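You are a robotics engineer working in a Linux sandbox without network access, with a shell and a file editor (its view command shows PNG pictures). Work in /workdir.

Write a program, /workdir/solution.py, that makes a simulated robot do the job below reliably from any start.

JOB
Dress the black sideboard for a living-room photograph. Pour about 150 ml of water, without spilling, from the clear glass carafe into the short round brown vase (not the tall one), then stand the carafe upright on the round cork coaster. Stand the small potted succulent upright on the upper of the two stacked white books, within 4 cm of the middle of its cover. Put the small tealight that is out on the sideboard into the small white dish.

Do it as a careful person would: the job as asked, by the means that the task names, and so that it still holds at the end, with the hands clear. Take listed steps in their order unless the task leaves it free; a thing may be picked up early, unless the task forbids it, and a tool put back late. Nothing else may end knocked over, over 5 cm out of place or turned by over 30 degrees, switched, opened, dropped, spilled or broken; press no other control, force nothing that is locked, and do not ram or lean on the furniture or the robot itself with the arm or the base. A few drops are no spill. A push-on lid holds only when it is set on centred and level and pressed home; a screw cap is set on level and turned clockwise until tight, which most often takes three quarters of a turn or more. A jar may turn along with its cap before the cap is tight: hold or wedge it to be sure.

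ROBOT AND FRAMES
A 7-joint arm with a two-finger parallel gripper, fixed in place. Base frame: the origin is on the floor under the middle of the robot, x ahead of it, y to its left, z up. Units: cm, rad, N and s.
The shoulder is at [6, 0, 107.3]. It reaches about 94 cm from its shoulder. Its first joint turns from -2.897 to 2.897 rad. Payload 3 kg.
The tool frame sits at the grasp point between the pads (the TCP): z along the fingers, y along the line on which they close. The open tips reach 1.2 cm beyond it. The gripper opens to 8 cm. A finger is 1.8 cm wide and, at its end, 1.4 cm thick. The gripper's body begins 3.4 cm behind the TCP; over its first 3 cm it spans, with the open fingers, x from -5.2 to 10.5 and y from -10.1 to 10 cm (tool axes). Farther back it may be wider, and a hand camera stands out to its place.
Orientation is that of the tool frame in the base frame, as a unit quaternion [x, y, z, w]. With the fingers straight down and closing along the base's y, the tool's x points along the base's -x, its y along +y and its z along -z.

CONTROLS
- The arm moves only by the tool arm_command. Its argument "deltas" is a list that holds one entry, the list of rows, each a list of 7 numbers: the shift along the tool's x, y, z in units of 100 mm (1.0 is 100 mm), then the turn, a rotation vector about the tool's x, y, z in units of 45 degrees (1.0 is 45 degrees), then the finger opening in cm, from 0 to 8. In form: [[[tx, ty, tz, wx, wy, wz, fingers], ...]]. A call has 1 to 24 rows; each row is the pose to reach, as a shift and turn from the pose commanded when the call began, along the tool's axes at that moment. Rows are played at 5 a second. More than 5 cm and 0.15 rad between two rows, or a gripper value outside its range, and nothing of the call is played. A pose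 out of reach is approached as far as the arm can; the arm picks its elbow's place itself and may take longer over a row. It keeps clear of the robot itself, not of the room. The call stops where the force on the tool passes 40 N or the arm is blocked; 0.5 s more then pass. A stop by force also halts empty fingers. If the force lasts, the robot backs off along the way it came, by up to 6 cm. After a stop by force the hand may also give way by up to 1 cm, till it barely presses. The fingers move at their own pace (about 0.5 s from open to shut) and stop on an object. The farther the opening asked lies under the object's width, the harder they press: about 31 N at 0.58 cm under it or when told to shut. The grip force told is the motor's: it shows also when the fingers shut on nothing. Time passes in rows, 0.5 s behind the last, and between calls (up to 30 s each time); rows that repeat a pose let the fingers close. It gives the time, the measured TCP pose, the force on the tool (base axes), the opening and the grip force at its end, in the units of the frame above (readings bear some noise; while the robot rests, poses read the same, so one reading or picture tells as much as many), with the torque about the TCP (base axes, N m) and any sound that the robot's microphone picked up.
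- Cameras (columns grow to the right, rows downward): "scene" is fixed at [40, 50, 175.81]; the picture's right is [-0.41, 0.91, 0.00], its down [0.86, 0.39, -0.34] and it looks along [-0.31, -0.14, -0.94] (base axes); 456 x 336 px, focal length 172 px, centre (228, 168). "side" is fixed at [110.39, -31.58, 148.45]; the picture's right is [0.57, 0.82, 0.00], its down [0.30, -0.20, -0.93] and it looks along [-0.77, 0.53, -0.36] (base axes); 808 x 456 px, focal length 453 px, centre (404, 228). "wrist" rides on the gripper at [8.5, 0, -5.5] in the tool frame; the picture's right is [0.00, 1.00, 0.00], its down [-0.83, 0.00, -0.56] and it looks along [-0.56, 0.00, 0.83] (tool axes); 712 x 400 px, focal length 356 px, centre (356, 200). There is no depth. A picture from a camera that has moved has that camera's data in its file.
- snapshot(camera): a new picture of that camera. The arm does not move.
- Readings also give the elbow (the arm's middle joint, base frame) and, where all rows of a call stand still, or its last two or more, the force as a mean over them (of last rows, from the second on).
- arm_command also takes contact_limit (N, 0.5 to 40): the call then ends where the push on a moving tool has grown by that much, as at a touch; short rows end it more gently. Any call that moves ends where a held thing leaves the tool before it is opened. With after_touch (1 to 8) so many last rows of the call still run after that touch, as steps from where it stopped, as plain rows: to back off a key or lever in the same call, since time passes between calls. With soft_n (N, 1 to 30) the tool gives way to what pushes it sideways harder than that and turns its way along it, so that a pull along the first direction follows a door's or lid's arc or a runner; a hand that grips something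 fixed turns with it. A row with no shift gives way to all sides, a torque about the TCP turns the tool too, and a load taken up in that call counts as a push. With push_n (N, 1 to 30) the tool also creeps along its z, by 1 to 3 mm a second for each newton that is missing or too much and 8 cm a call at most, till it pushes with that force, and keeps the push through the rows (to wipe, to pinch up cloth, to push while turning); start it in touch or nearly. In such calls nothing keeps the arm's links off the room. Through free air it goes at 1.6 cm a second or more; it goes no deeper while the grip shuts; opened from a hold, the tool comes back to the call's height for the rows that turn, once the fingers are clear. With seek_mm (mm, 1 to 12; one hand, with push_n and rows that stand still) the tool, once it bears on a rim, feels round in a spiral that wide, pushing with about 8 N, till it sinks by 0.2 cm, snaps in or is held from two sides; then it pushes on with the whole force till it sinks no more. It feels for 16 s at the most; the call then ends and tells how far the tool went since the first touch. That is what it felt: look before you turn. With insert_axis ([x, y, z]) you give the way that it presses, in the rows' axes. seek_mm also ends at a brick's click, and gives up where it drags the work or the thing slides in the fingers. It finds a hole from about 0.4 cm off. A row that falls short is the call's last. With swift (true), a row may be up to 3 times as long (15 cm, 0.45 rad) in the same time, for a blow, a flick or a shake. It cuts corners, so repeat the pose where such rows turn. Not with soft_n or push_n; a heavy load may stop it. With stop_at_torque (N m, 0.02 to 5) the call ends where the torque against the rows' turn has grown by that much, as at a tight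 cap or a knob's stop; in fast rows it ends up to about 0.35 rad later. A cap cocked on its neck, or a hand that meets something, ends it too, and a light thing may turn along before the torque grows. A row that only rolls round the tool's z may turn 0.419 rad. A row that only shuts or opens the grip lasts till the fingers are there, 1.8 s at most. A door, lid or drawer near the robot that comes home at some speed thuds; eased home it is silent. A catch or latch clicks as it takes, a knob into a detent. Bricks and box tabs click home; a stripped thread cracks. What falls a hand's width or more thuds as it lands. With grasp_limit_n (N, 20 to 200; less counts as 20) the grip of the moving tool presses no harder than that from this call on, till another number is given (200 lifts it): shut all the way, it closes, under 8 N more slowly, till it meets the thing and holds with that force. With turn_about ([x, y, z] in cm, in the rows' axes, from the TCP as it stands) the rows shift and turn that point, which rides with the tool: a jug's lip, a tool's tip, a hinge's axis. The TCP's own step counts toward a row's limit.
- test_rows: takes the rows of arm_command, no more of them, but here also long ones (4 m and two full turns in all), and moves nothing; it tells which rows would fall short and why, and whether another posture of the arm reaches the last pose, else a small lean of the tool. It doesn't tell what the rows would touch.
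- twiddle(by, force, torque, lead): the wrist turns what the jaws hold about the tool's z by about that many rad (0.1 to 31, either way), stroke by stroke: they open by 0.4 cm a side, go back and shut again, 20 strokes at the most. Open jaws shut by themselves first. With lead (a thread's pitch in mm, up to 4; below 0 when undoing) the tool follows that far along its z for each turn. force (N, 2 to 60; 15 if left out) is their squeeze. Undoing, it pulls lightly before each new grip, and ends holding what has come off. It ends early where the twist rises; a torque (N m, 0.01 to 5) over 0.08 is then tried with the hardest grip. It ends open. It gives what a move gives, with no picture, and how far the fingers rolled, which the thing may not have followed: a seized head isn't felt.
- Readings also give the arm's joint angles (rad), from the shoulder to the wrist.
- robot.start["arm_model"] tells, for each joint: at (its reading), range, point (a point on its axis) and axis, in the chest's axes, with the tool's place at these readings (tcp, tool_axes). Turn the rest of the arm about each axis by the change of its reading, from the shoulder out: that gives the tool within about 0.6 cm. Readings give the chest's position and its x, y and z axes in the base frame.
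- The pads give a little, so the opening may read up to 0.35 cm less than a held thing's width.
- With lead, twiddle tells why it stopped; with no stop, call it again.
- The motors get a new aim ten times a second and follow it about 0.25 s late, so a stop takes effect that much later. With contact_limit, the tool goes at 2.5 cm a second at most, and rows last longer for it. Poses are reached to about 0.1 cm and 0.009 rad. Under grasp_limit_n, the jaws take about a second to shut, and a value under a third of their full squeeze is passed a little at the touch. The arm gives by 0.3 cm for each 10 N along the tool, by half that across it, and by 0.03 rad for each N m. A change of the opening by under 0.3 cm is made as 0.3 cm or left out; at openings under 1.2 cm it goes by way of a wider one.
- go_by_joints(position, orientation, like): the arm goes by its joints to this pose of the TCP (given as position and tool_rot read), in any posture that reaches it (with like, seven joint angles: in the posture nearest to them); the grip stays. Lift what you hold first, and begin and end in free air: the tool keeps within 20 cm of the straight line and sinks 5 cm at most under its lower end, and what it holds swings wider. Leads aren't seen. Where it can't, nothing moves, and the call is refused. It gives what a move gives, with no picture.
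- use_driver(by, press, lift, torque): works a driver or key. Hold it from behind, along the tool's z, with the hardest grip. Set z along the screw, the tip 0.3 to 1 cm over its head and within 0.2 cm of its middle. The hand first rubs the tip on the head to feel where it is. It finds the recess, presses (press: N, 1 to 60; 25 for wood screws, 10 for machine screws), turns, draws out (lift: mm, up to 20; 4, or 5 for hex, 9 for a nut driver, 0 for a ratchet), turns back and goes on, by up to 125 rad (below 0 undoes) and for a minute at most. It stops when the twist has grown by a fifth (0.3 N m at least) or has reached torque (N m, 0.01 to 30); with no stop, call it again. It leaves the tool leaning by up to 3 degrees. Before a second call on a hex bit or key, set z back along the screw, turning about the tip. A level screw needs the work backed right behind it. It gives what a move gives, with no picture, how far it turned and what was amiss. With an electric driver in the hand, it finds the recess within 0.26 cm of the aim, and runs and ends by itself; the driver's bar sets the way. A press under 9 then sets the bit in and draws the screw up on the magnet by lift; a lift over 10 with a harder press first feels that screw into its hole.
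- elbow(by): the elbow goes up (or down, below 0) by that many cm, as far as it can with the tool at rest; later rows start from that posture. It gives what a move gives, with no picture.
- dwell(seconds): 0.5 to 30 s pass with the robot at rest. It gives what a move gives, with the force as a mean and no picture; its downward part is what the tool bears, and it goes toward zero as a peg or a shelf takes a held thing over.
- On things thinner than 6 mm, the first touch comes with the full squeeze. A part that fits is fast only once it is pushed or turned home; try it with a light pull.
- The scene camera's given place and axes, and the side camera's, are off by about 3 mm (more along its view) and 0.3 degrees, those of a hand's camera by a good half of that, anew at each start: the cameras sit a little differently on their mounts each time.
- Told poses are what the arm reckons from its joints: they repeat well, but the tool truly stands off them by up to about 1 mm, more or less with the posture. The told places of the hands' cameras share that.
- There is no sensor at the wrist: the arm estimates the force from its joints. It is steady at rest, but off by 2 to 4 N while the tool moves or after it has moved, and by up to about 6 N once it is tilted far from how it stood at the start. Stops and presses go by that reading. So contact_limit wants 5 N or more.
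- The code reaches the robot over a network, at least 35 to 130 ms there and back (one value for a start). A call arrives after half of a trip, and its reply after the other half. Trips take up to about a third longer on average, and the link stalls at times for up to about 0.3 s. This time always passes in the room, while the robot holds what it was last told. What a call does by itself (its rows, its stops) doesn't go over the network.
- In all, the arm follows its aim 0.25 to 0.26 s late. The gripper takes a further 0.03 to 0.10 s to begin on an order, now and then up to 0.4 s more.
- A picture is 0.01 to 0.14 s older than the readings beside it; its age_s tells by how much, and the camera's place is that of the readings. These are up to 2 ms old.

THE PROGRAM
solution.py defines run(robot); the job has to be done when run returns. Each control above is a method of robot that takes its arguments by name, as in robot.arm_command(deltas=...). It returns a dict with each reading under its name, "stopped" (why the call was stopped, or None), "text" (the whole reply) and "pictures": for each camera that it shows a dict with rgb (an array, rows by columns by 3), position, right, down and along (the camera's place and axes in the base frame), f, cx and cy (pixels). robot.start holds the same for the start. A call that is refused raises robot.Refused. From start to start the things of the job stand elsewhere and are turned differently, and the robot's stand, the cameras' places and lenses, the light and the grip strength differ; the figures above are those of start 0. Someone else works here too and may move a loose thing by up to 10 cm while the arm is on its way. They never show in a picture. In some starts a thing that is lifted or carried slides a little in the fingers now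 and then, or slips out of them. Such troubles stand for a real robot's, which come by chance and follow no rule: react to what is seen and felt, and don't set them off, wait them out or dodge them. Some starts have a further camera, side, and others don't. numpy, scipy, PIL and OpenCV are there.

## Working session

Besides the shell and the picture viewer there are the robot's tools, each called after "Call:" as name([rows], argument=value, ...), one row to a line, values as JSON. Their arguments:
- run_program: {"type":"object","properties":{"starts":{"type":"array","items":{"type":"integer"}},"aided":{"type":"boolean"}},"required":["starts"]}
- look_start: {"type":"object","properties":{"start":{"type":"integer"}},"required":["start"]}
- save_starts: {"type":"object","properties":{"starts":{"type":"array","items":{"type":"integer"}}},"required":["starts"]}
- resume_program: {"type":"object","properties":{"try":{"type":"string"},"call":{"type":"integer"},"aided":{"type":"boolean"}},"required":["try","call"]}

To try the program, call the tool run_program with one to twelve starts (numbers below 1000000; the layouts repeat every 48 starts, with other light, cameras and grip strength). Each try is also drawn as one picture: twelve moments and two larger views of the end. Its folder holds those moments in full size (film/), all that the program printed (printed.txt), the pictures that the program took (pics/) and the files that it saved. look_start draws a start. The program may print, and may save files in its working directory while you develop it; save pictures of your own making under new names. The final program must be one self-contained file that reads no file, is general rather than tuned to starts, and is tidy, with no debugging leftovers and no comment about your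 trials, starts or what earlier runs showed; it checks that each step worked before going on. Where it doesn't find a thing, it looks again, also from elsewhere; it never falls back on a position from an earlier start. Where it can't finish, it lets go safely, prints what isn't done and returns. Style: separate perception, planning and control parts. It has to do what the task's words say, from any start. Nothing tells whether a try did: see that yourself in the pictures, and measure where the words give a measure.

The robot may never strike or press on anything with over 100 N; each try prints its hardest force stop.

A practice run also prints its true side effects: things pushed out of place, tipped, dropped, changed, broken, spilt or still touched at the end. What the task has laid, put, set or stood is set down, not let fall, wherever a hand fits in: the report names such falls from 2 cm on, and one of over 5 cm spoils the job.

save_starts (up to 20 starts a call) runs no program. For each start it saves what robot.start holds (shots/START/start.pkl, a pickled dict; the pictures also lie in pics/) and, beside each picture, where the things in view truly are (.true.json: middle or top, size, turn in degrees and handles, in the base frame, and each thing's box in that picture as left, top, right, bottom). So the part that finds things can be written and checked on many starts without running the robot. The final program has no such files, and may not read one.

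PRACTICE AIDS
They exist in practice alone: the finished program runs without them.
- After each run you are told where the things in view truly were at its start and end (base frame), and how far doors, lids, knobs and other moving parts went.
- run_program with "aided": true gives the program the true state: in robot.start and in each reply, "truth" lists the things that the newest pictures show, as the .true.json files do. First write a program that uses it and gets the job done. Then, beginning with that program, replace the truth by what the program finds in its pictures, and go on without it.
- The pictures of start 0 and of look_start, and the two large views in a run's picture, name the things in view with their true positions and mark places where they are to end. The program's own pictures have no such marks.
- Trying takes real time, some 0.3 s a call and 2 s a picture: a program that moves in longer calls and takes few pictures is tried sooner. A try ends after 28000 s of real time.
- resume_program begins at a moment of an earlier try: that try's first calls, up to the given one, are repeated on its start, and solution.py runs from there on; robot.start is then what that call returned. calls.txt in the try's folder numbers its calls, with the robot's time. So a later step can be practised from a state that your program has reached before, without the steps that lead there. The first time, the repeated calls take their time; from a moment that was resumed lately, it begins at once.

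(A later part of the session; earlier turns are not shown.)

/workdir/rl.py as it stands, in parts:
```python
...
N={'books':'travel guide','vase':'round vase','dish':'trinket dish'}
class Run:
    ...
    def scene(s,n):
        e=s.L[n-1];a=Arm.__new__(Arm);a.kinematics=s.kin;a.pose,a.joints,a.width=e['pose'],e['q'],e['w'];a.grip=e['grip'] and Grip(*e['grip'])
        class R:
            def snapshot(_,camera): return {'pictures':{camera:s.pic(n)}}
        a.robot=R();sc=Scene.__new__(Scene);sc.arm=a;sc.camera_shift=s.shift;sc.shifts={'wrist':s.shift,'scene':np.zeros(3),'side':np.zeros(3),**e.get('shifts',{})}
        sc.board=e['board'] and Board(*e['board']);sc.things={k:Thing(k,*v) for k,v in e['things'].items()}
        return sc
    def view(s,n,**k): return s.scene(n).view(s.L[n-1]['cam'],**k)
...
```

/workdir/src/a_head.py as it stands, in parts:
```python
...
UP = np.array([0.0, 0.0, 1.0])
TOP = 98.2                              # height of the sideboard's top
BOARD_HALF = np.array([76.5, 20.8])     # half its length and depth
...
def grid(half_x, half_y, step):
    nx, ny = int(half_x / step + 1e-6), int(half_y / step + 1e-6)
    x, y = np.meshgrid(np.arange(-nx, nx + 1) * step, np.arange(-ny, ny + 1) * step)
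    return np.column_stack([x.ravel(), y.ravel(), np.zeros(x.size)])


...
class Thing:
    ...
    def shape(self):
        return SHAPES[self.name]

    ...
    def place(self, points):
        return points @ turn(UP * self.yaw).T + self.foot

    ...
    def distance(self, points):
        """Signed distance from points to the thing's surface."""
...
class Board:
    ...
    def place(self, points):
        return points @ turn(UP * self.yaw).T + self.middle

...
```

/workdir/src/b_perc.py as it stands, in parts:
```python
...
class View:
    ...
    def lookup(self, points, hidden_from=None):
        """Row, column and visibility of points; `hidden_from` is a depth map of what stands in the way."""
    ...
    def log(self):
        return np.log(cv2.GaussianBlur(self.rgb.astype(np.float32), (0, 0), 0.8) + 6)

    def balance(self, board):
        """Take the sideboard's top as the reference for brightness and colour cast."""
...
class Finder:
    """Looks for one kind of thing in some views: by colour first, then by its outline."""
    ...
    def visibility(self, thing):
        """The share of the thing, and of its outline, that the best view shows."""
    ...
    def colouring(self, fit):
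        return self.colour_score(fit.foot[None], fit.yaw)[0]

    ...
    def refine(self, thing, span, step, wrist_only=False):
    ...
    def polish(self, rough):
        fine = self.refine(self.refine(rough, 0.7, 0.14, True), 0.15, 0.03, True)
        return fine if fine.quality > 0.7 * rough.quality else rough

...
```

```bash
cd /workdir && sed -n 160,210p src/d_ctrl.py; sed -n 1,330p src/b_perc.py
```

```text
        if self.board:
            view.balance(self.board)
        return view

    def views(self):
        return [self.view("wrist"), self.view("scene")]

    def record(self, name, found, views):
        self.known.discard(name)
        if not found:
            return None
        self.known.add(name)
        self.things[name] = align_with_leaves(found, views) if name == "succulent" else found
        return self.things[name]

    def search(self, name, views):
        """Look for a thing all over the sideboard."""
        return self.record(name, find_anywhere(name, views, self.board, self.standing), views)

    def locate(self, guess, view, radius=12):
        """Look for a thing around a place."""
        return self.record(guess.name, find_near(guess, [view], self.board, self.standing, radius), [view])

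    def watch(self, views, but=None):
        """Check that everything in view is still in its place."""
        moved = []
        for thing in self.standing:
            new = thing.name != but and find_moved(thing, views, self.board, self.standing)
            if new:
                moved.append(self.record(thing.name, new, views).name)
        if moved:
            raise Setback(f"the {' and the '.join(moved)} moved")

    def confirm(self, planned, views):
        """A thing's exact place, provided that everything still is where a plan expects it."""
        thing = self.locate(planned, views[0])
        if not thing or np.linalg.norm(thing.foot - planned.foot) > 1.5:
            raise Setback(f"the {planned.name} is not where it was")
        self.watch(views, but=planned.name)
        return thing

    def drift(self, name, view):
        """How far off its recorded place a close picture shows a thing; zero if it is not seen well."""
        thing = self.things[name]
        fit = Finder(name, [view], self.standing).refine(thing, 1.2, 0.06)
        if fit.quality > 0.5:
            self.things[name] = fit
        return self.things[name].foot - thing.foot

    def in_place(self, errand):
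        if not self.known >= {errand.name, errand.support}:


# ======================================================================================
# Perception
# ======================================================================================

# Ranges of log brightness, log red/green and log green/blue, relative to the sideboard's top.
COLOURS = {
    "white": [(1.05, 2.6), (-0.15, -0.01), (-0.02, 0.17)],
    "cream": [(0.95, 2.2), (-0.09, 0.02), (0.21, 0.40)],
    "leaf": [(-0.5, 1.3), (-0.60, -0.24), (0.12, 0.40)],
    "cork": [(0.55, 1.5), (0.11, 0.30), (0.34, 0.70)],
    "brown": [(-0.1, 0.8), (0.01, 0.16), (0.20, 0.60)],
    "dark brown": [(-0.9, 0.4), (0.01, 0.30), (0.06, 0.20)],
    "glass": [(0.45, 0.95), (-0.10, 0.00), (0.04, 0.15)],
}
COLOUR_SOFTNESS = (0.15, 0.03, 0.035)
# The left finger in the wrist picture, fully open: its outline and the border of its dark pad.
FINGER_OUTLINE = np.array([(30, 400), (112, 340), (148, 289), (222, 291), (230, 335), (214, 400)], float)
PAD_BORDERS = (((171.0, 302.0), (146.0, 348.0)), ((151.0, 353.0), (169.5, 388.0)))
PAD_DEPTH = 8.5
RIM = np.array([ring(3.97, 0.05), ring(4.1, -0.05)])  # inner and outer edge of the carafe's mouth
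# The succulent's outer leaves: degrees from a narrow side of the rosette, and length.
OUTER_LEAVES = ((6, 4.15), (58, 4.5), (91, 3.95), (143, 4.35), (195, 4.7), (228, 4.05), (280, 4.45), (313, 3.85))


class View:
    """One picture with its camera."""

    def __init__(self, picture, shift=np.zeros(3), opening=None):
        self.rgb = np.asarray(picture["rgb"])
        self.axes = np.array([picture["right"], picture["down"], picture["along"]], float)
        self.eye = np.asarray(picture["position"], float) + shift @ self.axes
        self.f = picture["f"]
        self.centre = np.array([picture["cx"], picture["cy"]], float) - 0.5
        self.on_wrist = opening is not None
        self.free = np.ones(self.rgb.shape[:2], np.uint8)
        self.reference = np.log(np.array([50.5, 45.8, 48.8], np.float32))
        if self.on_wrist:
            left = FINGER_OUTLINE + [(OPEN - opening) / 2 * self.f / PAD_DEPTH, 0]
            for outline in (left, left * [-1, 1] + [2 * self.centre[0], 0]):
                cv2.fillPoly(self.free, [np.int32(outline - shift[:2] * self.f / PAD_DEPTH)], 0)

    def project(self, points):
        local = (points - self.eye) @ self.axes.T
        depth = local[..., 2]
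        pixels = self.centre + self.f * local[..., :2] / np.maximum(depth, 0.5)[..., None]
        return pixels, depth

    def cover(self, points):
        """Leave out the part of the picture that a convex body hides."""
        pixels, depth = self.project(points)
        if (depth > 0.5).sum() > 2:
            cv2.fillConvexPoly(self.free, cv2.convexHull(np.int32(pixels[depth > 0.5])), 0)

    def cover_balls(self, centres, radii):
        for pixel, depth, radius in zip(*self.project(centres), radii):
            if depth > radius:
                stretch = np.hypot(1, np.linalg.norm(pixel - self.centre) / self.f)
                cv2.circle(self.free, np.int32(pixel).tolist(), int(stretch * self.f * radius / depth), 0, -1)

    def lookup(self, points, hidden_from=None):
        """Row, column and visibility of points; `hidden_from` is a depth map of what stands in the way."""
        pixels, depth = self.project(points)
        height, width = self.free.shape
        col, row = np.moveaxis(np.rint(pixels).astype(int), -1, 0)
        seen = (depth > 1) & (col > 1) & (col < width - 2) & (row > 1) & (row < height - 2)
        col, row = col.clip(0, width - 1), row.clip(0, height - 1)
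        seen &= self.free[row, col] > 0
        if hidden_from is not None:
            seen &= depth < hidden_from[row, col]
        return row, col, seen

    def depth_map(self, things):
        depths = np.full(self.free.shape, np.inf, np.float32)
        slabs = []
        for thing in things:
            loops = thing.loops
            for lower, upper in zip(loops, loops[1:]):
                pixels, depth = self.project(np.vstack([lower, upper]))
                if depth.min() > 1:
                    slabs.append((np.percentile(depth, 25), cv2.convexHull(np.int32(pixels))))
        for depth, hull in sorted(slabs, key=lambda slab: -slab[0]):
            cv2.fillConvexPoly(depths, hull, float(depth))
        return cv2.erode(depths, np.ones((3, 3), np.uint8))

    @cached_property
    def log(self):
        return np.log(cv2.GaussianBlur(self.rgb.astype(np.float32), (0, 0), 0.8) + 6)

    def balance(self, board):
        """Take the sideboard's top as the reference for brightness and colour cast."""
        row, col, seen = self.lookup(board.place(grid(*(BOARD_HALF - 1.5), 0.7)))
        samples = self.log[row[seen], col[seen]]
        if len(samples) > 100:
            level = samples.mean(1)
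            bare = level < np.percentile(level, 15) + 0.45
            if np.median(level[bare]) < np.log(100):
                self.reference = np.median(samples[bare], 0)

    def membership(self, colour):
        red, green, blue = cv2.split(self.log - self.reference)
        result = np.ones(red.shape, np.float32)
        features = ((red + green + blue) / 3, red - green, green - blue)
        for value, (low, high), soft in zip(features, COLOURS[colour], COLOUR_SOFTNESS):
            result *= np.clip(1 + np.minimum(value - low, high - value) / soft, 0, 1)
        return result

    @cached_property
    def gradient_products(self):
        image = cv2.GaussianBlur(np.sqrt(self.rgb.astype(np.float32) + 6), (0, 0), 0.9)
        gx, gy = (cv2.Sobel(image, -1, *order, scale=1 / 8) for order in ((1, 0), (0, 1)))
        return [product.mean(2) for product in (gx * gx, gx * gy, gy * gy)]

    def edge_strength(self, pixels, normals, half_at=0.15):
        """From 0 to 1: how clearly edges run through the pixels, across the given normals."""
        at = [pixels[..., 1], pixels[..., 0]]
        xx, xy, yy = (map_coordinates(product, at, order=1, mode="nearest") for product in self.gradient_products)
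        nx, ny = normals[..., 0], normals[..., 1]
        across = np.maximum(xx * nx * nx + 2 * xy * nx * ny + yy * ny * ny, 0)
        contrast = np.maximum(np.sqrt(across) - 1.5 * np.sqrt(np.maximum(xx + yy - across, 0)), 0)
        return contrast / (contrast + half_at)

    def edge_field(self, blur):
        """The edges as complex numbers: their clearness, at twice the angle that they run at."""
        xx, xy, yy = self.gradient_products
        scale = xx + yy + 0.15 * np.sqrt(xx + yy) + 1e-9
        return cv2.GaussianBlur(np.dstack([yy - xx, -2 * xy]) / scale[..., None], (0, 0), blur) @ [1, 1j]

    def trace(self, polygon, spacing=0.7):
        """Points along a closed polygon, with their normals in the picture."""
        closed = np.vstack([polygon, polygon[:1]])
        run = np.r_[0, np.cumsum(np.linalg.norm(np.diff(closed, axis=0), axis=1))]
        at = np.linspace(0, run[-1], max(32, int(run[-1] / spacing)), endpoint=False) + 0.1
        points, ahead = (np.column_stack([np.interp(s, run, c) for c in closed.T]) for s in (at, at + 0.02))
        tangents = unit(self.project(ahead)[0] - self.project(points)[0] + 1e-9)
        return points, tangents[:, ::-1] * [1, -1]

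    def outline(self, thing):
        """The same along the edges that a thing shows to this camera."""
        if thing.shape.panels:
            parts = [self.trace(thing.place(corners)) for corners in thing.shape.panels]
            return tuple(np.vstack(part) for part in zip(*parts))
        loops, rim = thing.loops, thing.shape.rim
        hulls = []
        for lower, upper in zip(loops, loops[1:]):
            corners = np.vstack([lower, upper])
            pixels = np.float32(self.project(corners)[0])
            order = cv2.convexHull(pixels, returnPoints=False)[:, 0]
            hulls.append((corners[order], pixels[order]))
        parts = [self.trace(loops[-1])] if rim else []
        for corners, own in hulls:
            points, normals = self.trace(corners)
            beside = self.project(points)[0] + 0.3 * normals
            keep = points[:, 2] < loops[-1][0, 2] - 0.01 if rim else np.ones(len(points), bool)
            for _, other in hulls:
                if other is not own:
                    keep &= [cv2.pointPolygonTest(other, pixel, False) < 0 for pixel in beside.tolist()]
            parts.append((points[keep], normals[keep]))
        return tuple(np.vstack(part) for part in zip(*parts))


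def wrist_camera_shift(picture):
    """How far the wrist camera sits off its told place (right, down, along), judged by the open fingers."""
    grey = cv2.GaussianBlur(np.asarray(picture["rgb"], np.float32).mean(2), (0, 0), 1.0)
    offsets = grid(26, 26, 0.5)[:, :2]
    found = []
    for image in (grey, grey[:, ::-1]):
        score = np.ones(len(offsets))
        for start, end in PAD_BORDERS:
            x, y = np.moveaxis(np.linspace(start, end, 20) - 0.5 + offsets[:, None], -1, 0)
            light, dark = (map_coordinates(image, [y, x + d], order=1) for d in (-1.5, 1.5))
            score *= np.maximum((light - dark).mean(1), 0)
        if score.max() < 50:
            return np.zeros(3)
        found.append(offsets[score.argmax()])
    (left_u, left_v), (right_u, right_v) = found
    spread = picture["cx"] - np.mean(PAD_BORDERS, axis=(0, 1))[0]
    return -PAD_DEPTH / 2 * np.array([(left_u - right_u) / picture["f"], (left_v + right_v) / picture["f"],
                                      (left_u + right_u) / spread])


def find_board(views):
    """Fit the dark top of the sideboard, whose back and ends stand out against wall and floor."""
    reach = 170
    cells = grid(reach, reach, 1.0) + TOP * UP
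    total, count = np.zeros(len(cells)), np.zeros(len(cells))
    for view in views:
        level = view.log.mean(2)
        row, col, seen = view.lookup(cells)
        darkness = np.clip((np.percentile(level, 85) - level[row, col] - 0.85) / 0.25, -1, 1)
        total += seen * darkness
        count += seen
    dark = (total / (count + 0.3)).reshape(2 * reach + 1, -1)
    border = rectangle(*BOARD_HALF, 0, 30)
    border = border[border[:, 1] > 1 - BOARD_HALF[1]]
    outward = np.sign(border) * (np.abs(border) > np.r_[BOARD_HALF - 0.01, 1])
    area = grid(*(BOARD_HALF - 2), 6.0)

    def darkness_at(points, shifts, yaw):
        x, y, _ = np.moveaxis((points + shifts[:, None]) @ turn(UP * yaw).T, -1, 0)
        return map_coordinates(dark, [y + reach, x + reach], order=1).mean(1)

    def best(yaws, shifts_for, band):
        results = []
        for yaw in yaws:
            shifts = shifts_for(yaw)
            score = (darkness_at(area, shifts, yaw) + darkness_at(border - band * outward, shifts, yaw)
                     - darkness_at(border + band * outward, shifts, yaw))
            results.append((score.max(), yaw, turn(UP * yaw) @ shifts[score.argmax()]))
        return max(results, key=lambda result: result[0])

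    score, yaw, middle = best(np.radians(np.arange(-180, 180, 4)), lambda _: grid(60, 27, 3.0) + [0, 60, 0], 4.0)
    for span, step, band in ((4, 1.0, 2.0), (1, 0.25, 0.8)):
        score, yaw, middle = best(yaw + np.radians(np.arange(-span, span + step, step)),
                                  lambda a: grid(1.5 * span, span, step) + middle @ turn(UP * a), band)
    return sharpen_board(Board(middle + TOP * UP, yaw), views) if score > 0.7 else None


def sharpen_board(board, views):
    """Move the sideboard's back and ends onto the edges that the wrist camera shows."""
    shifts, fits = grid(3.0, 3.0, 0.25), []
    for yaw in board.yaw + np.radians(np.arange(-1.6, 1.7, 0.2)):
        turned = replace(board, yaw=yaw)
        score = -np.linalg.norm(shifts, axis=1) - 50 * abs(yaw - board.yaw)
        for view in (view for view in views if view.on_wrist):
            points, normals = view.trace(turned.place(rectangle(*BOARD_HALF, 0)), 1.5)
            moved, behind_front = points + shifts[:, None], turned.local(points)[:, 1] > 1 - BOARD_HALF[1]
            strength = view.edge_strength(view.project(moved)[0], normals, half_at=1.0)
            score += (strength * view.lookup(moved)[2] * behind_front).sum(1)
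        fits.append((score.max(), replace(turned, middle=board.middle + shifts[score.argmax()])))
    return max(fits, key=lambda fit: fit[0])[1]


class Finder:
    """Looks for one kind of thing in some views: by colour first, then by its outline."""

    def __init__(self, name, views, others):
        self.name, self.shape, self.views = name, SHAPES[name], views
        self.others = [thing for thing in others if thing.name != name]
        self.hidden = [view.depth_map([t for t in self.others if t.shape.height > 4]) for view in views]
        self.colour = [view.membership(self.shape.colour) for view in views]

    def colour_score(self, feet, yaw):
        means = []
        for spots in (self.shape.inside, self.shape.outside):
            points = feet[:, None] + spots @ turn(UP * yaw).T
            total, count = 0.0, 0.15
            for view, colour, hidden in zip(self.views, self.colour, self.hidden):
                row, col, seen = view.lookup(points, hidden)
                total = total + (colour[row, col] * seen).mean(1)
                count = count + seen.mean(1)
            means.append(total / count)
        return means[0] - 0.8 * means[1]

    def edge_score(self, thing, shifts, wrist_only):
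        total, count = np.zeros(len(shifts)), 0.15
        for view, hidden in zip(self.views, self.hidden):
            if (view.on_wrist or not wrist_only) and view.lookup(np.vstack(thing.loops))[2].any():
                points, normals = view.outline(thing)
                moved = points + shifts[:, None]
                seen = view.lookup(moved, hidden)[2]
                total += (view.edge_strength(view.project(moved)[0], normals) * seen).mean(1)
                count = count + seen.mean(1)
        return total / count

    def visibility(self, thing):
        """The share of the thing, and of its outline, that the best view shows."""
        spots, shares = thing.place(self.shape.inside), [0.0]
        for view, hidden in zip(self.views, self.hidden):
            share = view.lookup(spots, hidden)[2].mean()
            if share:
                shares.append(min(share, view.lookup(view.outline(thing)[0], hidden)[2].mean()))
        return max(shares)

    def colouring(self, fit):
        return self.colour_score(fit.foot[None], fit.yaw)[0]

    def merit(self, fit):
        return fit.quality + 0.5 * self.colouring(fit)

    def convincing(self, fit):
        return fit.quality > self.shape.edges_needed[int(self.colouring(fit) > 0.1)]

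    def refine(self, thing, span, step, wrist_only=False):
        shifts = grid(span, span, step)
        turns = np.linspace(-0.05, 0.05, 7) * span if self.shape.boxes else [0.0]
        fits = []
        for change in turns:
            turned = replace(thing, yaw=thing.yaw + change)
            score = self.edge_score(turned, shifts, wrist_only)
            fits.append(replace(turned, foot=thing.foot + shifts[score.argmax()], quality=score.max()))
        return max(fits, key=lambda fit: fit.quality)

    def polish(self, rough):
        fine = self.refine(self.refine(rough, 0.7, 0.14, True), 0.15, 0.03, True)
        return fine if fine.quality > 0.7 * rough.quality else rough

    def search(self, feet, yaws=(0.0,), guesses=()):
        """The best fit with its foot at or near one of `feet` or of some guesses, or None."""
        for other in self.others:
            if other.shape.height > 1.5:
                clear = (other.distance(feet + 2 * UP) > 0.5 * self.shape.radius) | (feet[:, 2] != other.foot[2])
                feet = feet[clear] if clear.any() else feet
        scores = np.array([self.colour_score(feet, yaw) for yaw in yaws])
        score, best_yaw = scores.max(0), np.asarray(yaws)[scores.argmax(0)]
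        floor = max(0.1, 0.5 * score.max())
        span, step = min(3.0, 0.55 * self.shape.radius), 0.4 if self.shape.boxes else min(0.25, self.shape.radius / 20)
        fits = [self.refine(guess, 1.2, min(step, 0.15)) for guess in guesses]
        while len(fits) < 4 and score.max() > floor:
            peak = score.argmax()
            fits.append(self.refine(Thing(self.name, feet[peak], best_yaw[peak]), span, step))
            score[np.linalg.norm(feet - feet[peak], axis=1) < 1.5 * span] = 0
        return next(filter(self.convincing, map(self.polish, sorted(fits, key=self.merit, reverse=True))), None)


def find_anywhere(name, views, board, others):
    shape = SHAPES[name]
    step = 2.0 if shape.boxes else min(1.5, 0.4 * shape.radius)
    feet = board.place(grid(*(BOARD_HALF - 0.5 * shape.radius), step))
    yaws = board.yaw + np.radians(np.arange(-90, 90, 10)) if shape.boxes else (0.0,)
    return Finder(name, views, others).search(feet, yaws)


def seated(name, feet, others):
    """Places for a thing's foot, brought to the height of the sideboard or of the thing's support."""
    feet = feet * [1, 1, 0] + TOP * UP
    for support in (other for other in others if other.name == GOES_ON.get(name)):
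        feet[support.distance(feet + (support.shape.height - 0.1) * UP) < 0, 2] += support.shape.seat
    return feet
```

```bash
cd /workdir && export OMP_NUM_THREADS=1 OPENBLAS_NUM_THREADS=1; cat rl.py; python3 rl.py 3 0.75 t61 1 4 5 9 10 11
```

```text
import sys,time
from util import *
exec(''.join(open(f).read() for f in sorted(glob.glob('src/*.py'))))
np.set_printoptions(precision=2,suppress=True,linewidth=220)
N={'books':'travel guide','vase':'round vase','dish':'trinket dish'}
class Run:
    def __init__(s,d):
        s.d=d if '/' in d else sorted(glob.glob(f'runs/*{d}'))[-1]; s.L=pickle.load(open(s.d+'/log.pkl','rb'))
        s.files=[f for f in sorted(glob.glob(s.d+'/pics/*.png')) if '/000_' not in f]
        s.start=int(s.d.split('start')[1]); s.name=s.d[5:]
        s.kin=Kinematics(load(s.start%48 if s.start%48<36 else 0)[0])
        s.w0=pic(s.d+'/pics/000_wrist.png'); s.shift=wrist_camera_shift(s.w0)
    def pic(s,n): return pic(s.files[n-1])
    def scene(s,n):
        e=s.L[n-1];a=Arm.__new__(Arm);a.kinematics=s.kin;a.pose,a.joints,a.width=e['pose'],e['q'],e['w'];a.grip=e['grip'] and Grip(*e['grip'])
        class R:
            def snapshot(_,camera): return {'pictures':{camera:s.pic(n)}}
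        a.robot=R();sc=Scene.__new__(Scene);sc.arm=a;sc.camera_shift=s.shift;sc.shifts={'wrist':s.shift,'scene':np.zeros(3),'side':np.zeros(3),**e.get('shifts',{})}
        sc.board=e['board'] and Board(*e['board']);sc.things={k:Thing(k,*v) for k,v in e['things'].items()}
        return sc
    def view(s,n,**k): return s.scene(n).view(s.L[n-1]['cam'],**k)
    def true(s,n,name):
        t=s.L[n-1]['truth'].get(N.get(name,name)); return t and np.array(t['centre'])
def draw(v,things=(),scale=1,mask=True):
    im=np.ascontiguousarray(v.rgb[...,::-1]).copy()
    if mask: im[v.free==0]=(im[v.free==0]*0.75+[50,0,0]).astype(np.uint8)
    im=cv2.resize(im,None,fx=scale,fy=scale,interpolation=cv2.INTER_CUBIC)
    for t in things:
        if v.lookup(np.vstack(t.loops))[2].any():
            for u in v.project(v.outline(t)[0])[0]:
                if abs(u).max()<5000: cv2.circle(im,np.int32((u+.5)*scale).tolist(),1,(0,0,255),-1)
    return im
if __name__=='__main__':
    ims=[]
    for a in sys.argv[3:]:
        if not a.isdigit(): r=Run(a);continue
        n=int(a);v=r.view(n);im=draw(v,r.scene(n).standing if os.environ.get('O') else (),1 if v.on_wrist or v.f>300 else 400/336,bool(os.environ.get('O')))
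        cv2.putText(im,f'{r.start}:{n}',(5,25),0,.8,(0,255,0),2);ims.append(im)
    montage(ims,int(sys.argv[1]),'v/a.jpg',float(sys.argv[2]))
```

View /workdir/v/a.jpg

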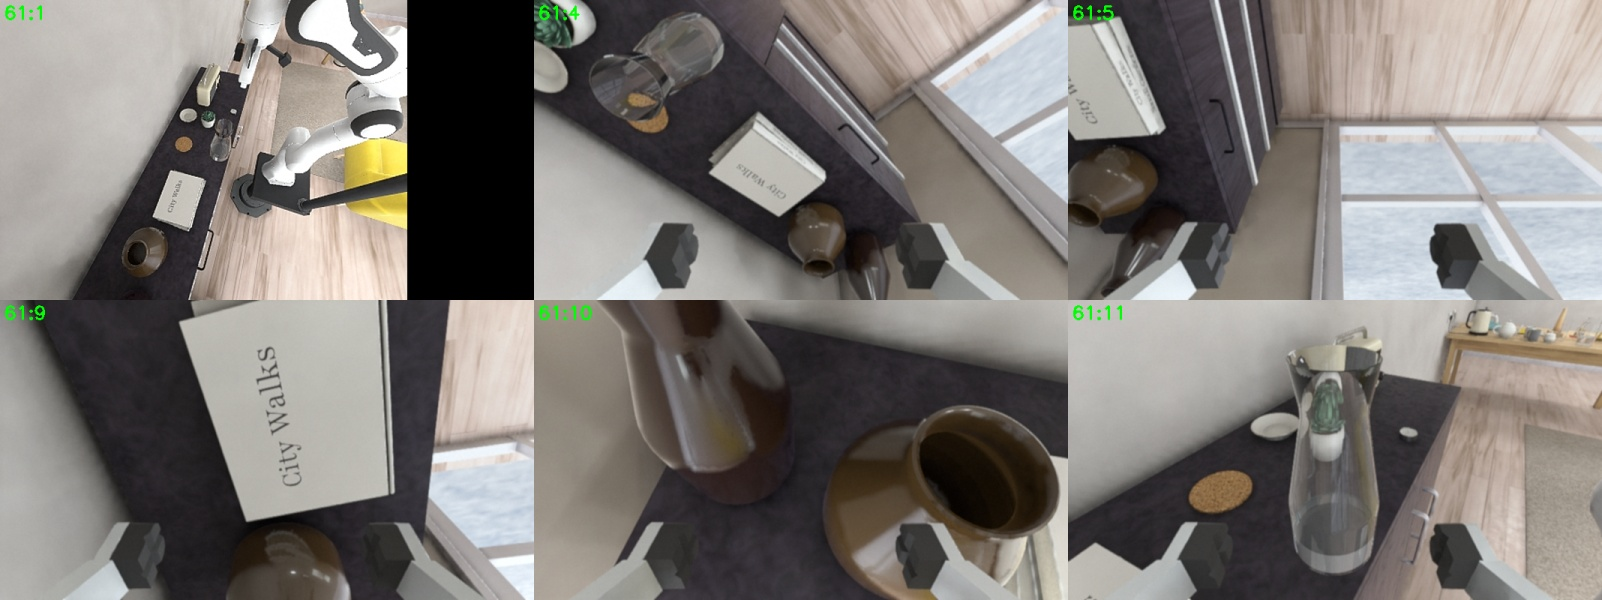

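```bash
cd /workdir && sed -n 330,470p src/b_perc.py; ls runs/015_start61 runs/015_start61/film; head -40 runs/015_start61/calls.txt; cat dev/hooks.py
```

```text
    return feet


def find_near(thing, views, board, others, radius=12):
    """A thing at or around the place where it is thought to be, or None."""
    step = 1.5 if thing.shape.boxes else min(1.0, 0.3 * thing.shape.radius)
    yaws = thing.yaw + np.radians(np.arange(-30, 31, 10)) if thing.shape.boxes else (0.0,)
    feet = thing.foot + grid(radius, radius, step)
    feet = seated(thing.name, np.vstack([thing.foot, feet[board.holds(feet, 0.5 * thing.shape.radius)]]), others)
    return Finder(thing.name, views, others).search(feet, yaws, [replace(thing, foot=feet[0])])


def find_moved(thing, views, board, others):
    """Where a thing is now, if the views show clearly that it has left its place; otherwise None."""
    finder = Finder(thing.name, views, others)
    needed = 0.8
    if finder.visibility(thing) > 0.6:
        stayed = finder.refine(thing, 1.2, 0.2)
        if stayed.quality > 0.6 and finder.merit(stayed) > 0.85:
            return None
        needed = finder.merit(stayed) + 0.2
    elif thing.name not in ("coaster", "dish"):  # their places are often hidden by what is brought to them
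        return None
    new = find_near(thing, views, board, others)
    moved = new and np.linalg.norm(new.foot - thing.foot) > 2 and finder.visibility(new) > 0.4 \
        and new.quality > 0.45 and finder.merit(new) > needed
    return new if moved else None


def mouth_in_view(vase, view):
    """Whether a close picture shows the rim of the vase's mouth where it is expected."""
    points, normals = view.trace(vase.loops[-1], 0.25)
    moved = points + grid(1.0, 1.0, 0.05)[:, None]
    seen = view.lookup(moved)[2]
    return ((view.edge_strength(view.project(moved)[0], normals) * seen).sum(1) / (seen.sum(1) + 8)).max() > 0.33


def align_with_leaves(succulent, views):
    """The succulent with its yaw across a narrow side of the rosette, judged by the outline of its leaves."""
    degrees, radii = np.arange(360), np.arange(3.45, 4.7, 0.08)[:, None]
    pattern = np.max([length - 0.055 * np.abs(wrap(degrees - angle, 360)) for angle, length in OUTER_LEAVES], 0) > radii
    pattern = pattern - pattern.mean(1, keepdims=True)
    points = succulent.foot + radii[..., None] * heading(np.radians(degrees)) + 7.2 * UP
    score = np.zeros(360)
    for view in views:
        row, col, seen = view.lookup(points)
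        red, green, _ = np.moveaxis(view.log[row, col] - view.reference, -1, 0)
        leaf = np.clip((green - red - 0.15) / 0.15, 0, 1)
        leaf = (leaf - (leaf * seen).sum(1, keepdims=True) / (seen.sum(1, keepdims=True) + 1)) * seen
        spectrum = (np.fft.rfft(leaf) * np.fft.rfft(pattern).conj()).sum(0)
        spectrum[:3] = 0
        sight = view.eye - succulent.foot
        score += np.fft.irfft(spectrum) * unit(sight)[2] ** 4 * view.f / np.linalg.norm(sight)
    return replace(succulent, yaw=np.radians(score.argmax()))


def rim_slide(view, position, frame, grip, random):
    """The shift and turn of the carafe's rim, in its own axes, from where a grip at a pose would have it; or None."""
    middle = position + frame @ grip.in_tool(SHAPES["carafe"].height * UP)

    def score(slides, edges):
        flat = slides.reshape(-1, 6)
        points = RIM @ turn(-flat[:, 3:])[:, None] + flat[:, None, None, :3]
        pixels = view.project(middle + points @ (grip.frame @ frame.T))[0] @ [1, 1j]
        tangents = np.roll(pixels, 1, 2) - np.roll(pixels, -1, 2)
        row, col = np.rint(pixels.imag).astype(int), np.rint(pixels.real).astype(int)
        within, lengths = (row >= 0) & (col >= 0) & (row < edges.shape[0]) & (col < edges.shape[1]), np.abs(tangents)
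        along = (edges[row * within, col * within] * tangents.conj() ** 2).real / lengths
        return ((along * within).sum((1, 2)) / (lengths * (0.7 * within + 0.3)).sum((1, 2))).reshape(slides.shape[:-1])

    slides = np.mgrid[-1:1.6:0.25, -0.6:0.7:0.2, -4.25:1.1:0.25, 0:1, -0.12:0.13:0.06, 0:1].reshape(6, -1).T
    slides = np.vstack([np.zeros((8, 6)), slides[np.argsort(-score(slides, view.edge_field(7)))]])
    for chains, blur in ((40, 5), (24, 3), (12, 1.8), (6, 1.0)):
        slides, edges = slides[:chains], view.edge_field(blur)
        for _ in range(4):
            tries = slides + 0.014 * blur * random.normal(0, [1, 0.6, 1, 0.15, 0.25, 0], (480 // chains, chains, 6))
            tries[0] = slides
            scores = score(tries, edges)
            slides = tries[scores.argmax(0), np.arange(chains)][np.argsort(-scores.max(0))]
    return (slides[0, :3], turn(slides[0, 3:])) if scores.max() > 0.28 else None


class PourGauge:
    """Estimates the water poured, by weighting many guesses.

    The arm's force reading has a bias that changes with each move, so it weighs only what runs out while the arm
    rests. A model of the flow over the lip bridges the moves.
    """
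    COUNT = 30000
    PER_DEGREE = 27.5  # ml that the carafe holds less for each degree of tilt
    EASE = 0.04        # the flow is this times the excess to the power of 1.5
    NOISE = 1.6        # of one weighing, in ml

    def __init__(self, time, random):
        self.time, self.random = time, random
        self.excess = random.uniform(-750, 0, self.COUNT)  # ml above what the tilted carafe can hold
        self.per_degree = random.normal(self.PER_DEGREE, 1.5, self.COUNT)
        self.ease = self.EASE * random.lognormal(0, 0.15, self.COUNT)
        self.total, self.bias, self.misfit = np.zeros((3, self.COUNT))
        self.bias_variance, self.force, self.samples = 1e8, np.zeros(3), 0

    def outflow(self, seconds):
        excess = np.maximum(self.excess, 1e-9)
        return excess - (excess ** -0.5 + self.ease * seconds / 2) ** -2

    def advance(self, time):
        out = self.outflow(max(time - self.time, 0))
        self.time, self.total, self.excess = time, self.total + out, self.excess - out

    def weights(self):
        weights = np.exp(self.misfit.min() - self.misfit)
        return weights / weights.sum()

    def weighed(self, time, newtons):
        """Take in a force reading; a sideways change in it shows that the bias has shifted."""
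        self.advance(time)
        force = np.asarray(newtons) / 0.00981
        self.bias_variance += np.sum((force - self.force)[:2] ** 2) / 2 + (25 if self.samples == 1 else 0)
        variance = self.bias_variance + self.NOISE ** 2
        surprise = force[2] - self.total - self.bias
        self.misfit += 3 * np.log1p(surprise ** 2 / variance / 5)
        self.bias += surprise * self.bias_variance / variance
        self.bias_variance *= self.NOISE ** 2 / variance
        self.force, self.samples = force, self.samples + 1

    def tilted(self, time, degrees):
        self.advance(time)
        pick = self.random.choice(self.COUNT, self.COUNT, p=self.weights())
        self.per_degree = self.per_degree[pick] + self.random.normal(0, 0.3, self.COUNT)
        self.ease = self.ease[pick] * self.random.lognormal(0, 0.03, self.COUNT)
        sag = np.minimum(3 * self.random.standard_t(2, self.COUNT), 15)  # the carafe may give in the fingers
        self.excess = self.excess[pick] + degrees * self.per_degree + sag
        self.total, self.misfit = self.total[pick], np.zeros(self.COUNT)
        self.bias_variance, self.samples = 1e8, 0

    def poured(self, seconds_ahead=0.0):
        """Millilitres poured by now, or by some time later if the tilt stays."""
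        return self.weights() @ (self.total + self.outflow(seconds_ahead))
runs/015_start61:
calls.txt
film
film.png
log.pkl
pics
printed.txt
solution.py

runs/015_start61/film:
00_0s.png
01_26s.png
02_44s.png
03_64s.png
04_84s.png
05_102s.png
06_117s.png
07_138s.png
08_155s.png
09_184s.png
10_203s.png
11_226s.png
1 0.2 s snapshot
2 2.1 s go_by_joints
3 2.4 s snapshot
4 4.4 s go_by_joints
5 4.5 s snapshot
6 6.5 s go_by_joints
7 6.6 s snapshot
8 8.7 s go_by_joints
9 8.7 s snapshot
10 19.9 s go_by_joints
11 21.9 s go_by_joints
12 23.7 s go_by_joints
13 23.8 s snapshot
14 25.6 s go_by_joints
15 25.7 s snapshot
16 28.0 s go_by_joints
17 28.1 s snapshot
18 29.8 s go_by_joints
19 29.8 s snapshot
20 32.3 s go_by_joints
21 34.3 s go_by_joints
22 34.4 s snapshot
23 40.2 s go_by_joints
24 42.6 s go_by_joints
25 44.0 s arm_command
26 44.0 s snapshot
27 44.1 s snapshot
28 52.0 s go_by_joints
29 53.9 s go_by_joints
30 55.7 s go_by_joints
31 57.5 s go_by_joints
32 59.3 s go_by_joints
33 60.7 s arm_command
34 60.8 s snapshot
35 60.9 s snapshot
36 64.2 s arm_command
37 64.3 s snapshot
38 64.4 s snapshot
39 68.6 s arm_command
40 68.7 s snapshot


# ---------------- development hooks
import pickle as _pk, time as _tm
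np.set_printoptions(precision=2, suppress=True, linewidth=200)
_N = {'books': 'travel guide', 'vase': 'round vase', 'dish': 'trinket dish'}
_LOG, _T, _SUM = [], {}, []
def _truth(r):
    t = r.get('truth')
    if t:
        for x in (t['things'] if isinstance(t, dict) else t):
            old = _T.get(x['name'])
            if old and 'centre' in x and np.linalg.norm(np.subtract(old['centre'], x['centre'])) > 0.25 and not (_D.arm.grip and _D.arm.grip.name == x['name']):
                _say(f"TRUE {x['name']} {old['centre']}->{x['centre']}", x['name'] not in _HELD)
                _HELD.discard(x['name'])
            _T[x['name']] = x
    if _D.arm.grip: _HELD.add(_D.arm.grip.name)
_HELD = set()
def _say(s, keep=True):
    print(f'{_D.arm.time:.0f}s', s)
    if keep: _SUM.append(f'{_D.arm.time:.0f}s {s}')
def _wrap(cls, name):
    def deco(f):
        old = getattr(cls, name)
        setattr(cls, name, lambda self, *a, **k: f(old, self, *a, **k))
    return deco
@_wrap(Arm, 'read')
def _(old, self, r):
    old(self, r)
    print('   t', r['time_s'], self.pose[0], 'F', r.get('mean force', r['force']), 'w', r['width'], r['grip_force'], 'q', self.joints, (r.get('stopped') or '')[:70])
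@_wrap(Scene, 'view')
def _(old, self, camera, **k):
    rb = self.arm.robot
    class R:
        Refused = rb.Refused
        def snapshot(_, camera):
            r = rb.snapshot(camera=camera); _truth(r); return r
    self.arm.robot = R()
    try: v = old(self, camera, **k)
    finally: self.arm.robot = rb
    a = self.arm
    _LOG.append(dict(cam=camera, t=a.time, pose=a.pose, q=a.joints, w=a.width, phase=_PH[-1], grip=a.grip and (a.grip.name, a.grip.point, a.grip.frame), truth=dict(_T),
                     things={n: (t.foot, t.yaw) for n, t in self.things.items()}, board=self.board and (self.board.middle, self.board.yaw)))
    print('   pic', len(_LOG), camera)
    return v
@_wrap(Scene, 'record')
def _(old, self, name, thing, views):
    t = old(self, name, thing, views); tr = _T.get(_N.get(name, name))
    if t: print('  seen', t.name, t.foot, f'{np.degrees(t.yaw):.0f} q{t.quality:.2f}', 'err', tr and t.foot[:2] - tr['centre'][:2])
    if not t or (tr and np.linalg.norm(t.foot[:2] - tr['centre'][:2]) > 1.1): _say(f'saw {name} #{len(_LOG)} ' + ('NONE' if not t else f"q{t.quality:.2f} e{t.foot[:2] - tr['centre'][:2]}"))
    return t
@_wrap(Arm, 'go')
def _(old, self, q):
    t = self.time; ok = old(self, q)
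    if not ok: _say('go refused' if t == self.time else 'go off'); print(q)
    return ok
_PH = ['']
def _phase(n):
    @_wrap(Dresser, n)
    def _(old, self, *a, **k):
        _say('> ' + n, False); _PH.append(n)
        try:
            r = old(self, *a, **k)
        except Setback as e:
            if not hasattr(e, 'said'): _say(f'! {n}: {e}'); e.said = 1
            raise
        finally: _PH.pop()
        if n == 'take': _say(f'took w{self.arm.width}')
        if n == 'measure_out': _say(f'poured {self.poured:.0f}')
        if n == 'look_past_load' and self.arm.grip.name == 'carafe':
            g = self.arm.grip; print('  grip', g.point, np.degrees(rotvec_of(tool_frame(0, 0).T @ g.frame)))
        return r
for _n in 'survey look_at take carry pour measure_out put release seek look_past_load close_on set_aside stand_back'.split(): _phase(_n)
@_wrap(PourGauge, 'weighed')
def _(old, self, t, f):
    old(self, t, f); print(f'  W {t:.2f} {f} tilt {np.degrees(abs(_D.arm.key[4])):.2f} now {self.poured():.0f} end {self.poured(1000):.0f}')
@_wrap(PourGauge, 'tilted')
def _(old, self, t, d):
    old(self, t, d); print(f'  T {t:.2f} {d:.2f}')
_run = run
def run(robot):
    global _D
    init = Dresser.__init__
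    def keep(self, robot):
        global _D
        _D = self; init(self, robot)
    Dresser.__init__ = keep
    if _DRY:
        def dry(self, key_for, check):
            self.arm.follow(self.arm.grip, key_for(READY_TILT), SLOW); check(); self.poured = WATER
        Dresser.measure_out = dry
    adv, cnt = Dresser.advance, [0]
    def lim(self, e):
        cnt[0] += 1; assert cnt[0] < 30, 'LOOP'; adv(self, e)
    Dresser.advance = lim
    try: _run(robot)
    finally:
        _pk.dump(_LOG, open('log.pkl', 'wb'))
        print(' ' * 2500, '; '.join(_SUM), f'END {_D.arm.time:.0f}s')
```

```bash
cd /workdir && for s in 64 74; do echo == $s; grep -n -B2 -A1 "go off" runs/015_start$s/printed.txt | cut -c1-170 | grep -v '^[0-9]*[-:] \{50,\}' | head -50; done; grep -c "go off\|go refused" runs/01[345]*/printed.txt
```

```text
== 64
138-143s > look_at
139-   t 145.3 [ 39.01  47.09 130.51] F [-1.6, -1.3, -1.1] w 8.0 0.0 q [-1.12 -0.85  1.27  1.25  0.78  1.95  1.12] 
140:145s go off
141-[-1.35 -1.21  0.89  1.21  1.25  2.24  0.96]
142-   t 146.4 [ 39.05  47.07 130.49] F [-1.5, -1.3, -0.8] w 8.0 0.1 q [-1.11 -0.84  1.28  1.26  0.76  1.94  1.13] 
143:146s go off
144-[-1.35 -1.21  0.89  1.21  1.25  2.24  0.96]
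145-   t 147.4 [ 39.03  47.08 130.49] F [-2.4, -1.8, -0.2] w 8.0 0.1 q [-1.1  -0.81  1.31  1.26  0.73  1.93  1.15] 
146:147s go off
147-[-1.35 -1.21  0.89  1.21  1.25  2.24  0.96]
148-   t 148.5 [ 39.04  47.09 130.5 ] F [-2.8, -1.3, -0.8] w 8.0 0.1 q [-1.1  -0.79  1.32  1.26  0.71  1.91  1.16] 
149:148s go off
150-[-1.35 -1.21  0.89  1.21  1.25  2.24  0.96]
151-   t 149.5 [ 39.03  47.08 130.46] F [-2.8, 0.2, 0.0] w 8.0 0.0 q [-1.09 -0.77  1.34  1.26  0.69  1.9   1.17] 
152:150s go off
153-[-1.35 -1.21  0.89  1.21  1.25  2.24  0.96]
--
207-   pic 53 scene
208-Done, with about 150 ml poured.
== 74
140-134s > look_at
141-   t 136.2 [ 18.14  49.63 133.52] F [1.1, -0.1, 0.4] w 8.0 0.1 q [0.52 0.03 0.78 1.33 0.09 1.9  0.78] 
142:136s go off
143-[0.84 0.03 0.45 1.33 0.1  1.91 0.77]
144-   t 137.6 [ 18.12  49.67 133.54] F [1.6, -0.6, -0.1] w 8.0 0.0 q [0.52 0.04 0.78 1.33 0.09 1.9  0.78] 
145:138s go off
146-[0.84 0.03 0.45 1.33 0.1  1.91 0.77]
147-   t 139.1 [ 18.12  49.67 133.54] F [1.7, -0.7, 0.0] w 8.0 0.1 q [0.52 0.04 0.78 1.33 0.09 1.9  0.78] 
148:139s go off
149-[0.84 0.03 0.45 1.33 0.1  1.91 0.77]
150-   t 140.6 [ 18.12  49.67 133.54] F [1.5, -0.9, 0.0] w 8.0 0.0 q [0.52 0.04 0.78 1.33 0.09 1.9  0.78] 
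151:141s go off
152-[0.84 0.03 0.45 1.33 0.1  1.91 0.77]
153-   t 142.1 [ 18.12  49.67 133.54] F [1.6, -0.8, -0.1] w 8.0 0.0 q [0.52 0.04 0.78 1.33 0.09 1.9  0.78] 
154:142s go off
155-[0.84 0.03 0.45 1.33 0.1  1.91 0.77]
--
206-   pic 56 scene
207-Done, with about 150 ml poured.
runs/013_start53/printed.txt:2
runs/013_start58/printed.txt:0
runs/013_start59/printed.txt:0
runs/013_start60/printed.txt:0
runs/014_start60/printed.txt:0
runs/014_start66/printed.txt:3
runs/014_start69/printed.txt:0
runs/014_start70/printed.txt:0
runs/014_start72/printed.txt:0
runs/014_start76/printed.txt:2
runs/015_start61/printed.txt:0
runs/015_start62/printed.txt:2
runs/015_start63/printed.txt:0
runs/015_start64/printed.txt:6
runs/015_start65/printed.txt:0
runs/015_start67/printed.txt:0
runs/015_start68/printed.txt:0
runs/015_start71/printed.txt:3
runs/015_start74/printed.txt:6
runs/015_start75/printed.txt:0
runs/015_start77/printed.txt:2
runs/015_start78/printed.txt:0
```

```bash
cd /workdir && export OMP_NUM_THREADS=1 OPENBLAS_NUM_THREADS=1; cat > t23.py <<'E'
from rl import *
for d in sorted(glob.glob('runs/01[1-5]_start*')):
    r=Run(d); sc=r.scene(6 if r.L[5]['board'] else 7); views=[r.view(n) for n in range(1,6)]
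    for v in views: v.balance(sc.board)
    out=[]
    for name in ('tall vase','vase','carafe','radio'):
        tr=next((e['truth'][N.get(name,name)] for e in r.L if N.get(name,name) in e['truth']),None)
        if tr is None: out.append(name+' ?'); continue
        t=sc.things.get(name) or Thing(name,np.r_[tr['centre'][:2],TOP])
        f=Finder(name,views,sc.standing); fit=f.refine(t,1.2,0.15); p=f.polish(fit)
        out.append(f'{name} q{fit.quality:.2f}/{p.quality:.2f} c{f.colouring(p):.2f} v{f.visibility(p):.2f}')
    print(r.name,' | '.join(out))
E
python3 t23.py
```

```text
011_start50 tall vase q0.44/0.35 c0.17 v0.82 | vase q0.60/0.59 c0.58 v1.00 | carafe q0.65/0.64 c0.61 v1.00 | radio q0.82/0.83 c0.61 v1.00
011_start51 tall vase q0.33/0.37 c0.27 v0.60 | vase q0.63/0.61 c0.62 v1.00 | carafe q0.65/0.65 c0.63 v1.00 | radio q0.77/0.83 c0.63 v1.00
011_start52 tall vase q0.51/0.52 c0.37 v1.00 | vase q0.54/0.62 c0.50 v1.00 | carafe q0.55/0.65 c0.63 v1.00 | radio q0.80/0.82 c0.62 v1.00
011_start53 tall vase q0.47/0.38 c0.13 v1.00 | vase q0.58/0.57 c0.59 v1.00 | carafe q0.68/0.73 c0.65 v1.00 | radio q0.80/0.82 c0.63 v1.00
011_start54 tall vase q0.55/0.53 c0.24 v0.80 | vase q0.62/0.66 c0.58 v1.00 | carafe q0.68/0.70 c0.58 v1.00 | radio q0.78/0.82 c0.75 v1.00
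011_start55 tall vase q0.42/0.46 c0.29 v0.85 | vase q0.58/0.59 c0.54 v1.00 | carafe q0.67/0.64 c0.64 v1.00 | radio q0.79/0.81 c0.54 v1.00
011_start56 tall vase q0.40/0.37 c0.40 v0.65 | vase q0.52/0.49 c0.56 v0.97 | carafe q0.60/0.64 c0.64 v1.00 | radio q0.76/0.80 c0.64 v1.00
011_start57 tall vase q0.42/0.45 c0.27 v1.00 | vase q0.62/0.62 c0.51 v1.00 | carafe q0.71/0.71 c0.59 v1.00 | radio q0.84/0.81 c0.64 v1.00
012_start50 tall vase q0.44/0.35 c0.19 v0.83 | vase q0.60/0.60 c0.57 v1.00 | carafe q0.65/0.65 c0.61 v1.00 | radio q0.82/0.83 c0.59 v1.00
012_start53 tall vase q0.47/0.38 c0.15 v1.00 | vase q0.58/0.58 c0.61 v1.00 | carafe q0.68/0.74 c0.65 v1.00 | radio q0.80/0.82 c0.64 v1.00
012_start58 tall vase q0.40/0.40 c0.18 v0.51 | vase q0.59/0.57 c0.62 v1.00 | carafe q0.64/0.63 c0.62 v1.00 | radio q0.78/0.82 c0.61 v1.00
013_start53 tall vase q0.48/0.39 c0.11 v1.00 | vase q0.58/0.57 c0.59 v1.00 | carafe q0.68/0.73 c0.65 v1.00 | radio q0.80/0.83 c0.63 v1.00
013_start58 tall vase q0.43/0.43 c0.27 v0.51 | vase q0.58/0.58 c0.61 v0.95 | carafe q0.65/0.63 c0.63 v1.00 | radio q0.78/0.82 c0.61 v1.00
013_start59 tall vase q0.31/0.38 c0.30 v0.53 | vase q0.61/0.62 c0.53 v1.00 | carafe q0.68/0.66 c0.68 v1.00 | radio q0.79/0.83 c0.60 v1.00
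013_start60 tall vase q0.49/0.45 c0.13 v0.69 | vase q0.61/0.61 c0.58 v1.00 | carafe q0.63/0.63 c0.57 v1.00 | radio q0.79/0.80 c0.68 v1.00
014_start60 tall vase q0.50/0.46 c0.07 v0.67 | vase q0.61/0.62 c0.58 v1.00 | carafe q0.63/0.62 c0.58 v1.00 | radio q0.79/0.80 c0.71 v1.00
014_start66 tall vase q0.33/0.41 c0.31 v0.61 | vase q0.61/0.59 c0.63 v1.00 | carafe q0.69/0.71 c0.65 v1.00 | radio q0.74/0.82 c0.55 v1.00
014_start69 tall vase q0.48/0.50 c0.32 v1.00 | vase q0.62/0.64 c0.62 v1.00 | carafe q0.61/0.61 c0.62 v1.00 | radio q0.81/0.82 c0.56 v1.00
014_start70 tall vase q0.49/0.48 c0.31 v0.55 | vase q0.62/0.65 c0.56 v1.00 | carafe q0.61/0.63 c0.54 v1.00 | radio q0.80/0.81 c0.70 v0.90
014_start72 tall vase q0.45/0.45 c0.33 v1.00 | vase q0.60/0.65 c0.61 v1.00 | carafe q0.68/0.70 c0.59 v1.00 | radio q0.84/0.83 c0.55 v1.00
014_start76 tall vase q0.44/0.36 c0.25 v1.00 | vase q0.56/0.62 c0.53 v1.00 | carafe q0.63/0.69 c0.66 v1.00 | radio q0.79/0.83 c0.54 v1.00
015_start61 tall vase q0.35/0.39 c0.09 v0.63 | vase q0.59/0.58 c0.47 v1.00 | carafe q0.56/0.57 c0.71 v1.00 | radio q0.77/0.78 c0.61 v1.00
015_start62 tall vase q0.47/0.41 c0.22 v0.48 | vase q0.54/0.60 c0.55 v1.00 | carafe q0.68/0.68 c0.60 v1.00 | radio q0.80/0.81 c0.72 v1.00
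015_start63 tall vase q0.54/0.47 c0.18 v0.86 | vase q0.62/0.62 c0.44 v1.00 | carafe q0.64/0.65 c0.53 v1.00 | radio q0.77/0.82 c0.70 v1.00
015_start64 tall vase q0.54/0.41 c0.19 v0.42 | vase q0.60/0.63 c0.51 v1.00 | carafe q0.63/0.64 c0.56 v1.00 | radio q0.76/0.80 c0.69 v1.00
015_start65 tall vase q0.44/0.43 c0.39 v0.85 | vase q0.57/0.58 c0.49 v1.00 | carafe q0.69/0.70 c0.62 v1.00 | radio q0.82/0.82 c0.60 v1.00
015_start67 tall vase q0.44/0.44 c0.20 v0.74 | vase q0.51/0.53 c0.48 v1.00 | carafe q0.60/0.64 c0.62 v1.00 | radio q0.76/0.80 c0.64 v1.00
015_start68 tall vase q0.50/0.50 c0.29 v1.00 | vase q0.65/0.66 c0.62 v1.00 | carafe q0.59/0.57 c0.63 v1.00 | radio q0.73/0.76 c0.56 v1.00
015_start71 tall vase q0.37/0.42 c0.22 v0.56 | vase q0.56/0.61 c0.55 v1.00 | carafe q0.57/0.61 c0.63 v1.00 | radio q0.78/0.82 c0.74 v1.00
015_start74 tall vase q0.49/0.45 c0.29 v1.00 | vase q0.63/0.64 c0.65 v1.00 | carafe q0.58/0.60 c0.53 v1.00 | radio q0.78/0.81 c0.66 v1.00
015_start75 tall vase q0.55/0.51 c0.38 v1.00 | vase q0.61/0.62 c0.57 v1.00 | carafe q0.64/0.65 c0.69 v1.00 | radio q0.83/0.82 c0.65 v1.00
015_start77 tall vase q0.41/0.47 c0.24 v1.00 | vase q0.61/0.63 c0.54 v1.00 | carafe q0.60/0.60 c0.68 v1.00 | radio q0.80/0.81 c0.55 v1.00
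015_start78 tall vase q0.44/0.41 c0.34 v0.90 | vase q0.56/0.59 c0.56 v1.00 | carafe q0.63/0.67 c0.57 v1.00 | radio q0.80/0.80 c0.48 v1.00
```

```bash
cd /workdir && export OMP_NUM_THREADS=1 OPENBLAS_NUM_THREADS=1; cat > t24.py <<'E'
from rl import *
import matplotlib; matplotlib.use('Agg'); import matplotlib.pyplot as plt
D=[]
for d in sorted(glob.glob('runs/01[1-5]_start*')):
    r=Run(d); sc=r.scene(12); views=[r.view(n) for n in range(1,6)]
    sc0=r.scene(6); t=sc.things['tall vase']
    for v in views: v.balance(sc.board)
    f=Finder('tall vase',views,sc0.standing)
    rec={'n':r.name}
    bp=sc.board.place(grid(*(BOARD_HALF-2),3.0)); bp=bp[np.min([x.distance(bp+0.3*UP) for x in sc.standing],0)>3]
    for k,pts in (('in',t.place(t.shape.inside)),('out',t.place(t.shape.outside)),('board',bp)):
        F=[]
        for v,h in zip(views,f.hidden):
            row,col,seen=v.lookup(pts,h); R,G,B=(v.log[row,col]-v.reference)[seen].T
            F.append(np.c_[(R+G+B)/3,R-G,G-B])
        rec[k]=np.vstack(F)
    D.append(rec)
pickle.dump(D,open('tv.pkl','wb'))
fig,ax=plt.subplots(1,3,figsize=(18,6))
for k,c in (('board','k'),('out','b'),('in','r')):
    X=np.vstack([d[k] for d in D]); X=X[::max(1,len(X)//4000)]
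    for a,(i,j) in zip(ax,((0,1),(0,2),(1,2))): a.plot(X[:,i],X[:,j],c+'.',ms=2,alpha=.5); a.grid(True)
for n in ('015_start61','014_start60'):
    X=next(d for d in D if d['n']==n)['in']
    for a,(i,j) in zip(ax,((0,1),(0,2),(1,2))): a.plot(X[:,i],X[:,j],'g.',ms=5)
ax[0].set_ylim(-.2,.4);ax[1].set_ylim(-.15,.5);ax[2].set_xlim(-.2,.4);ax[2].set_ylim(-.15,.5)
plt.tight_layout();plt.savefig('v/a.png',dpi=80)
E
python3 t24.py
```

```text
Traceback (most recent call last):
  File "/workdir/t24.py", line 2, in <module>
    import matplotlib; matplotlib.use('Agg'); import matplotlib.pyplot as plt
    ^^^^^^^^^^^^^^^^^
ModuleNotFoundError: No module named 'matplotlib'
```

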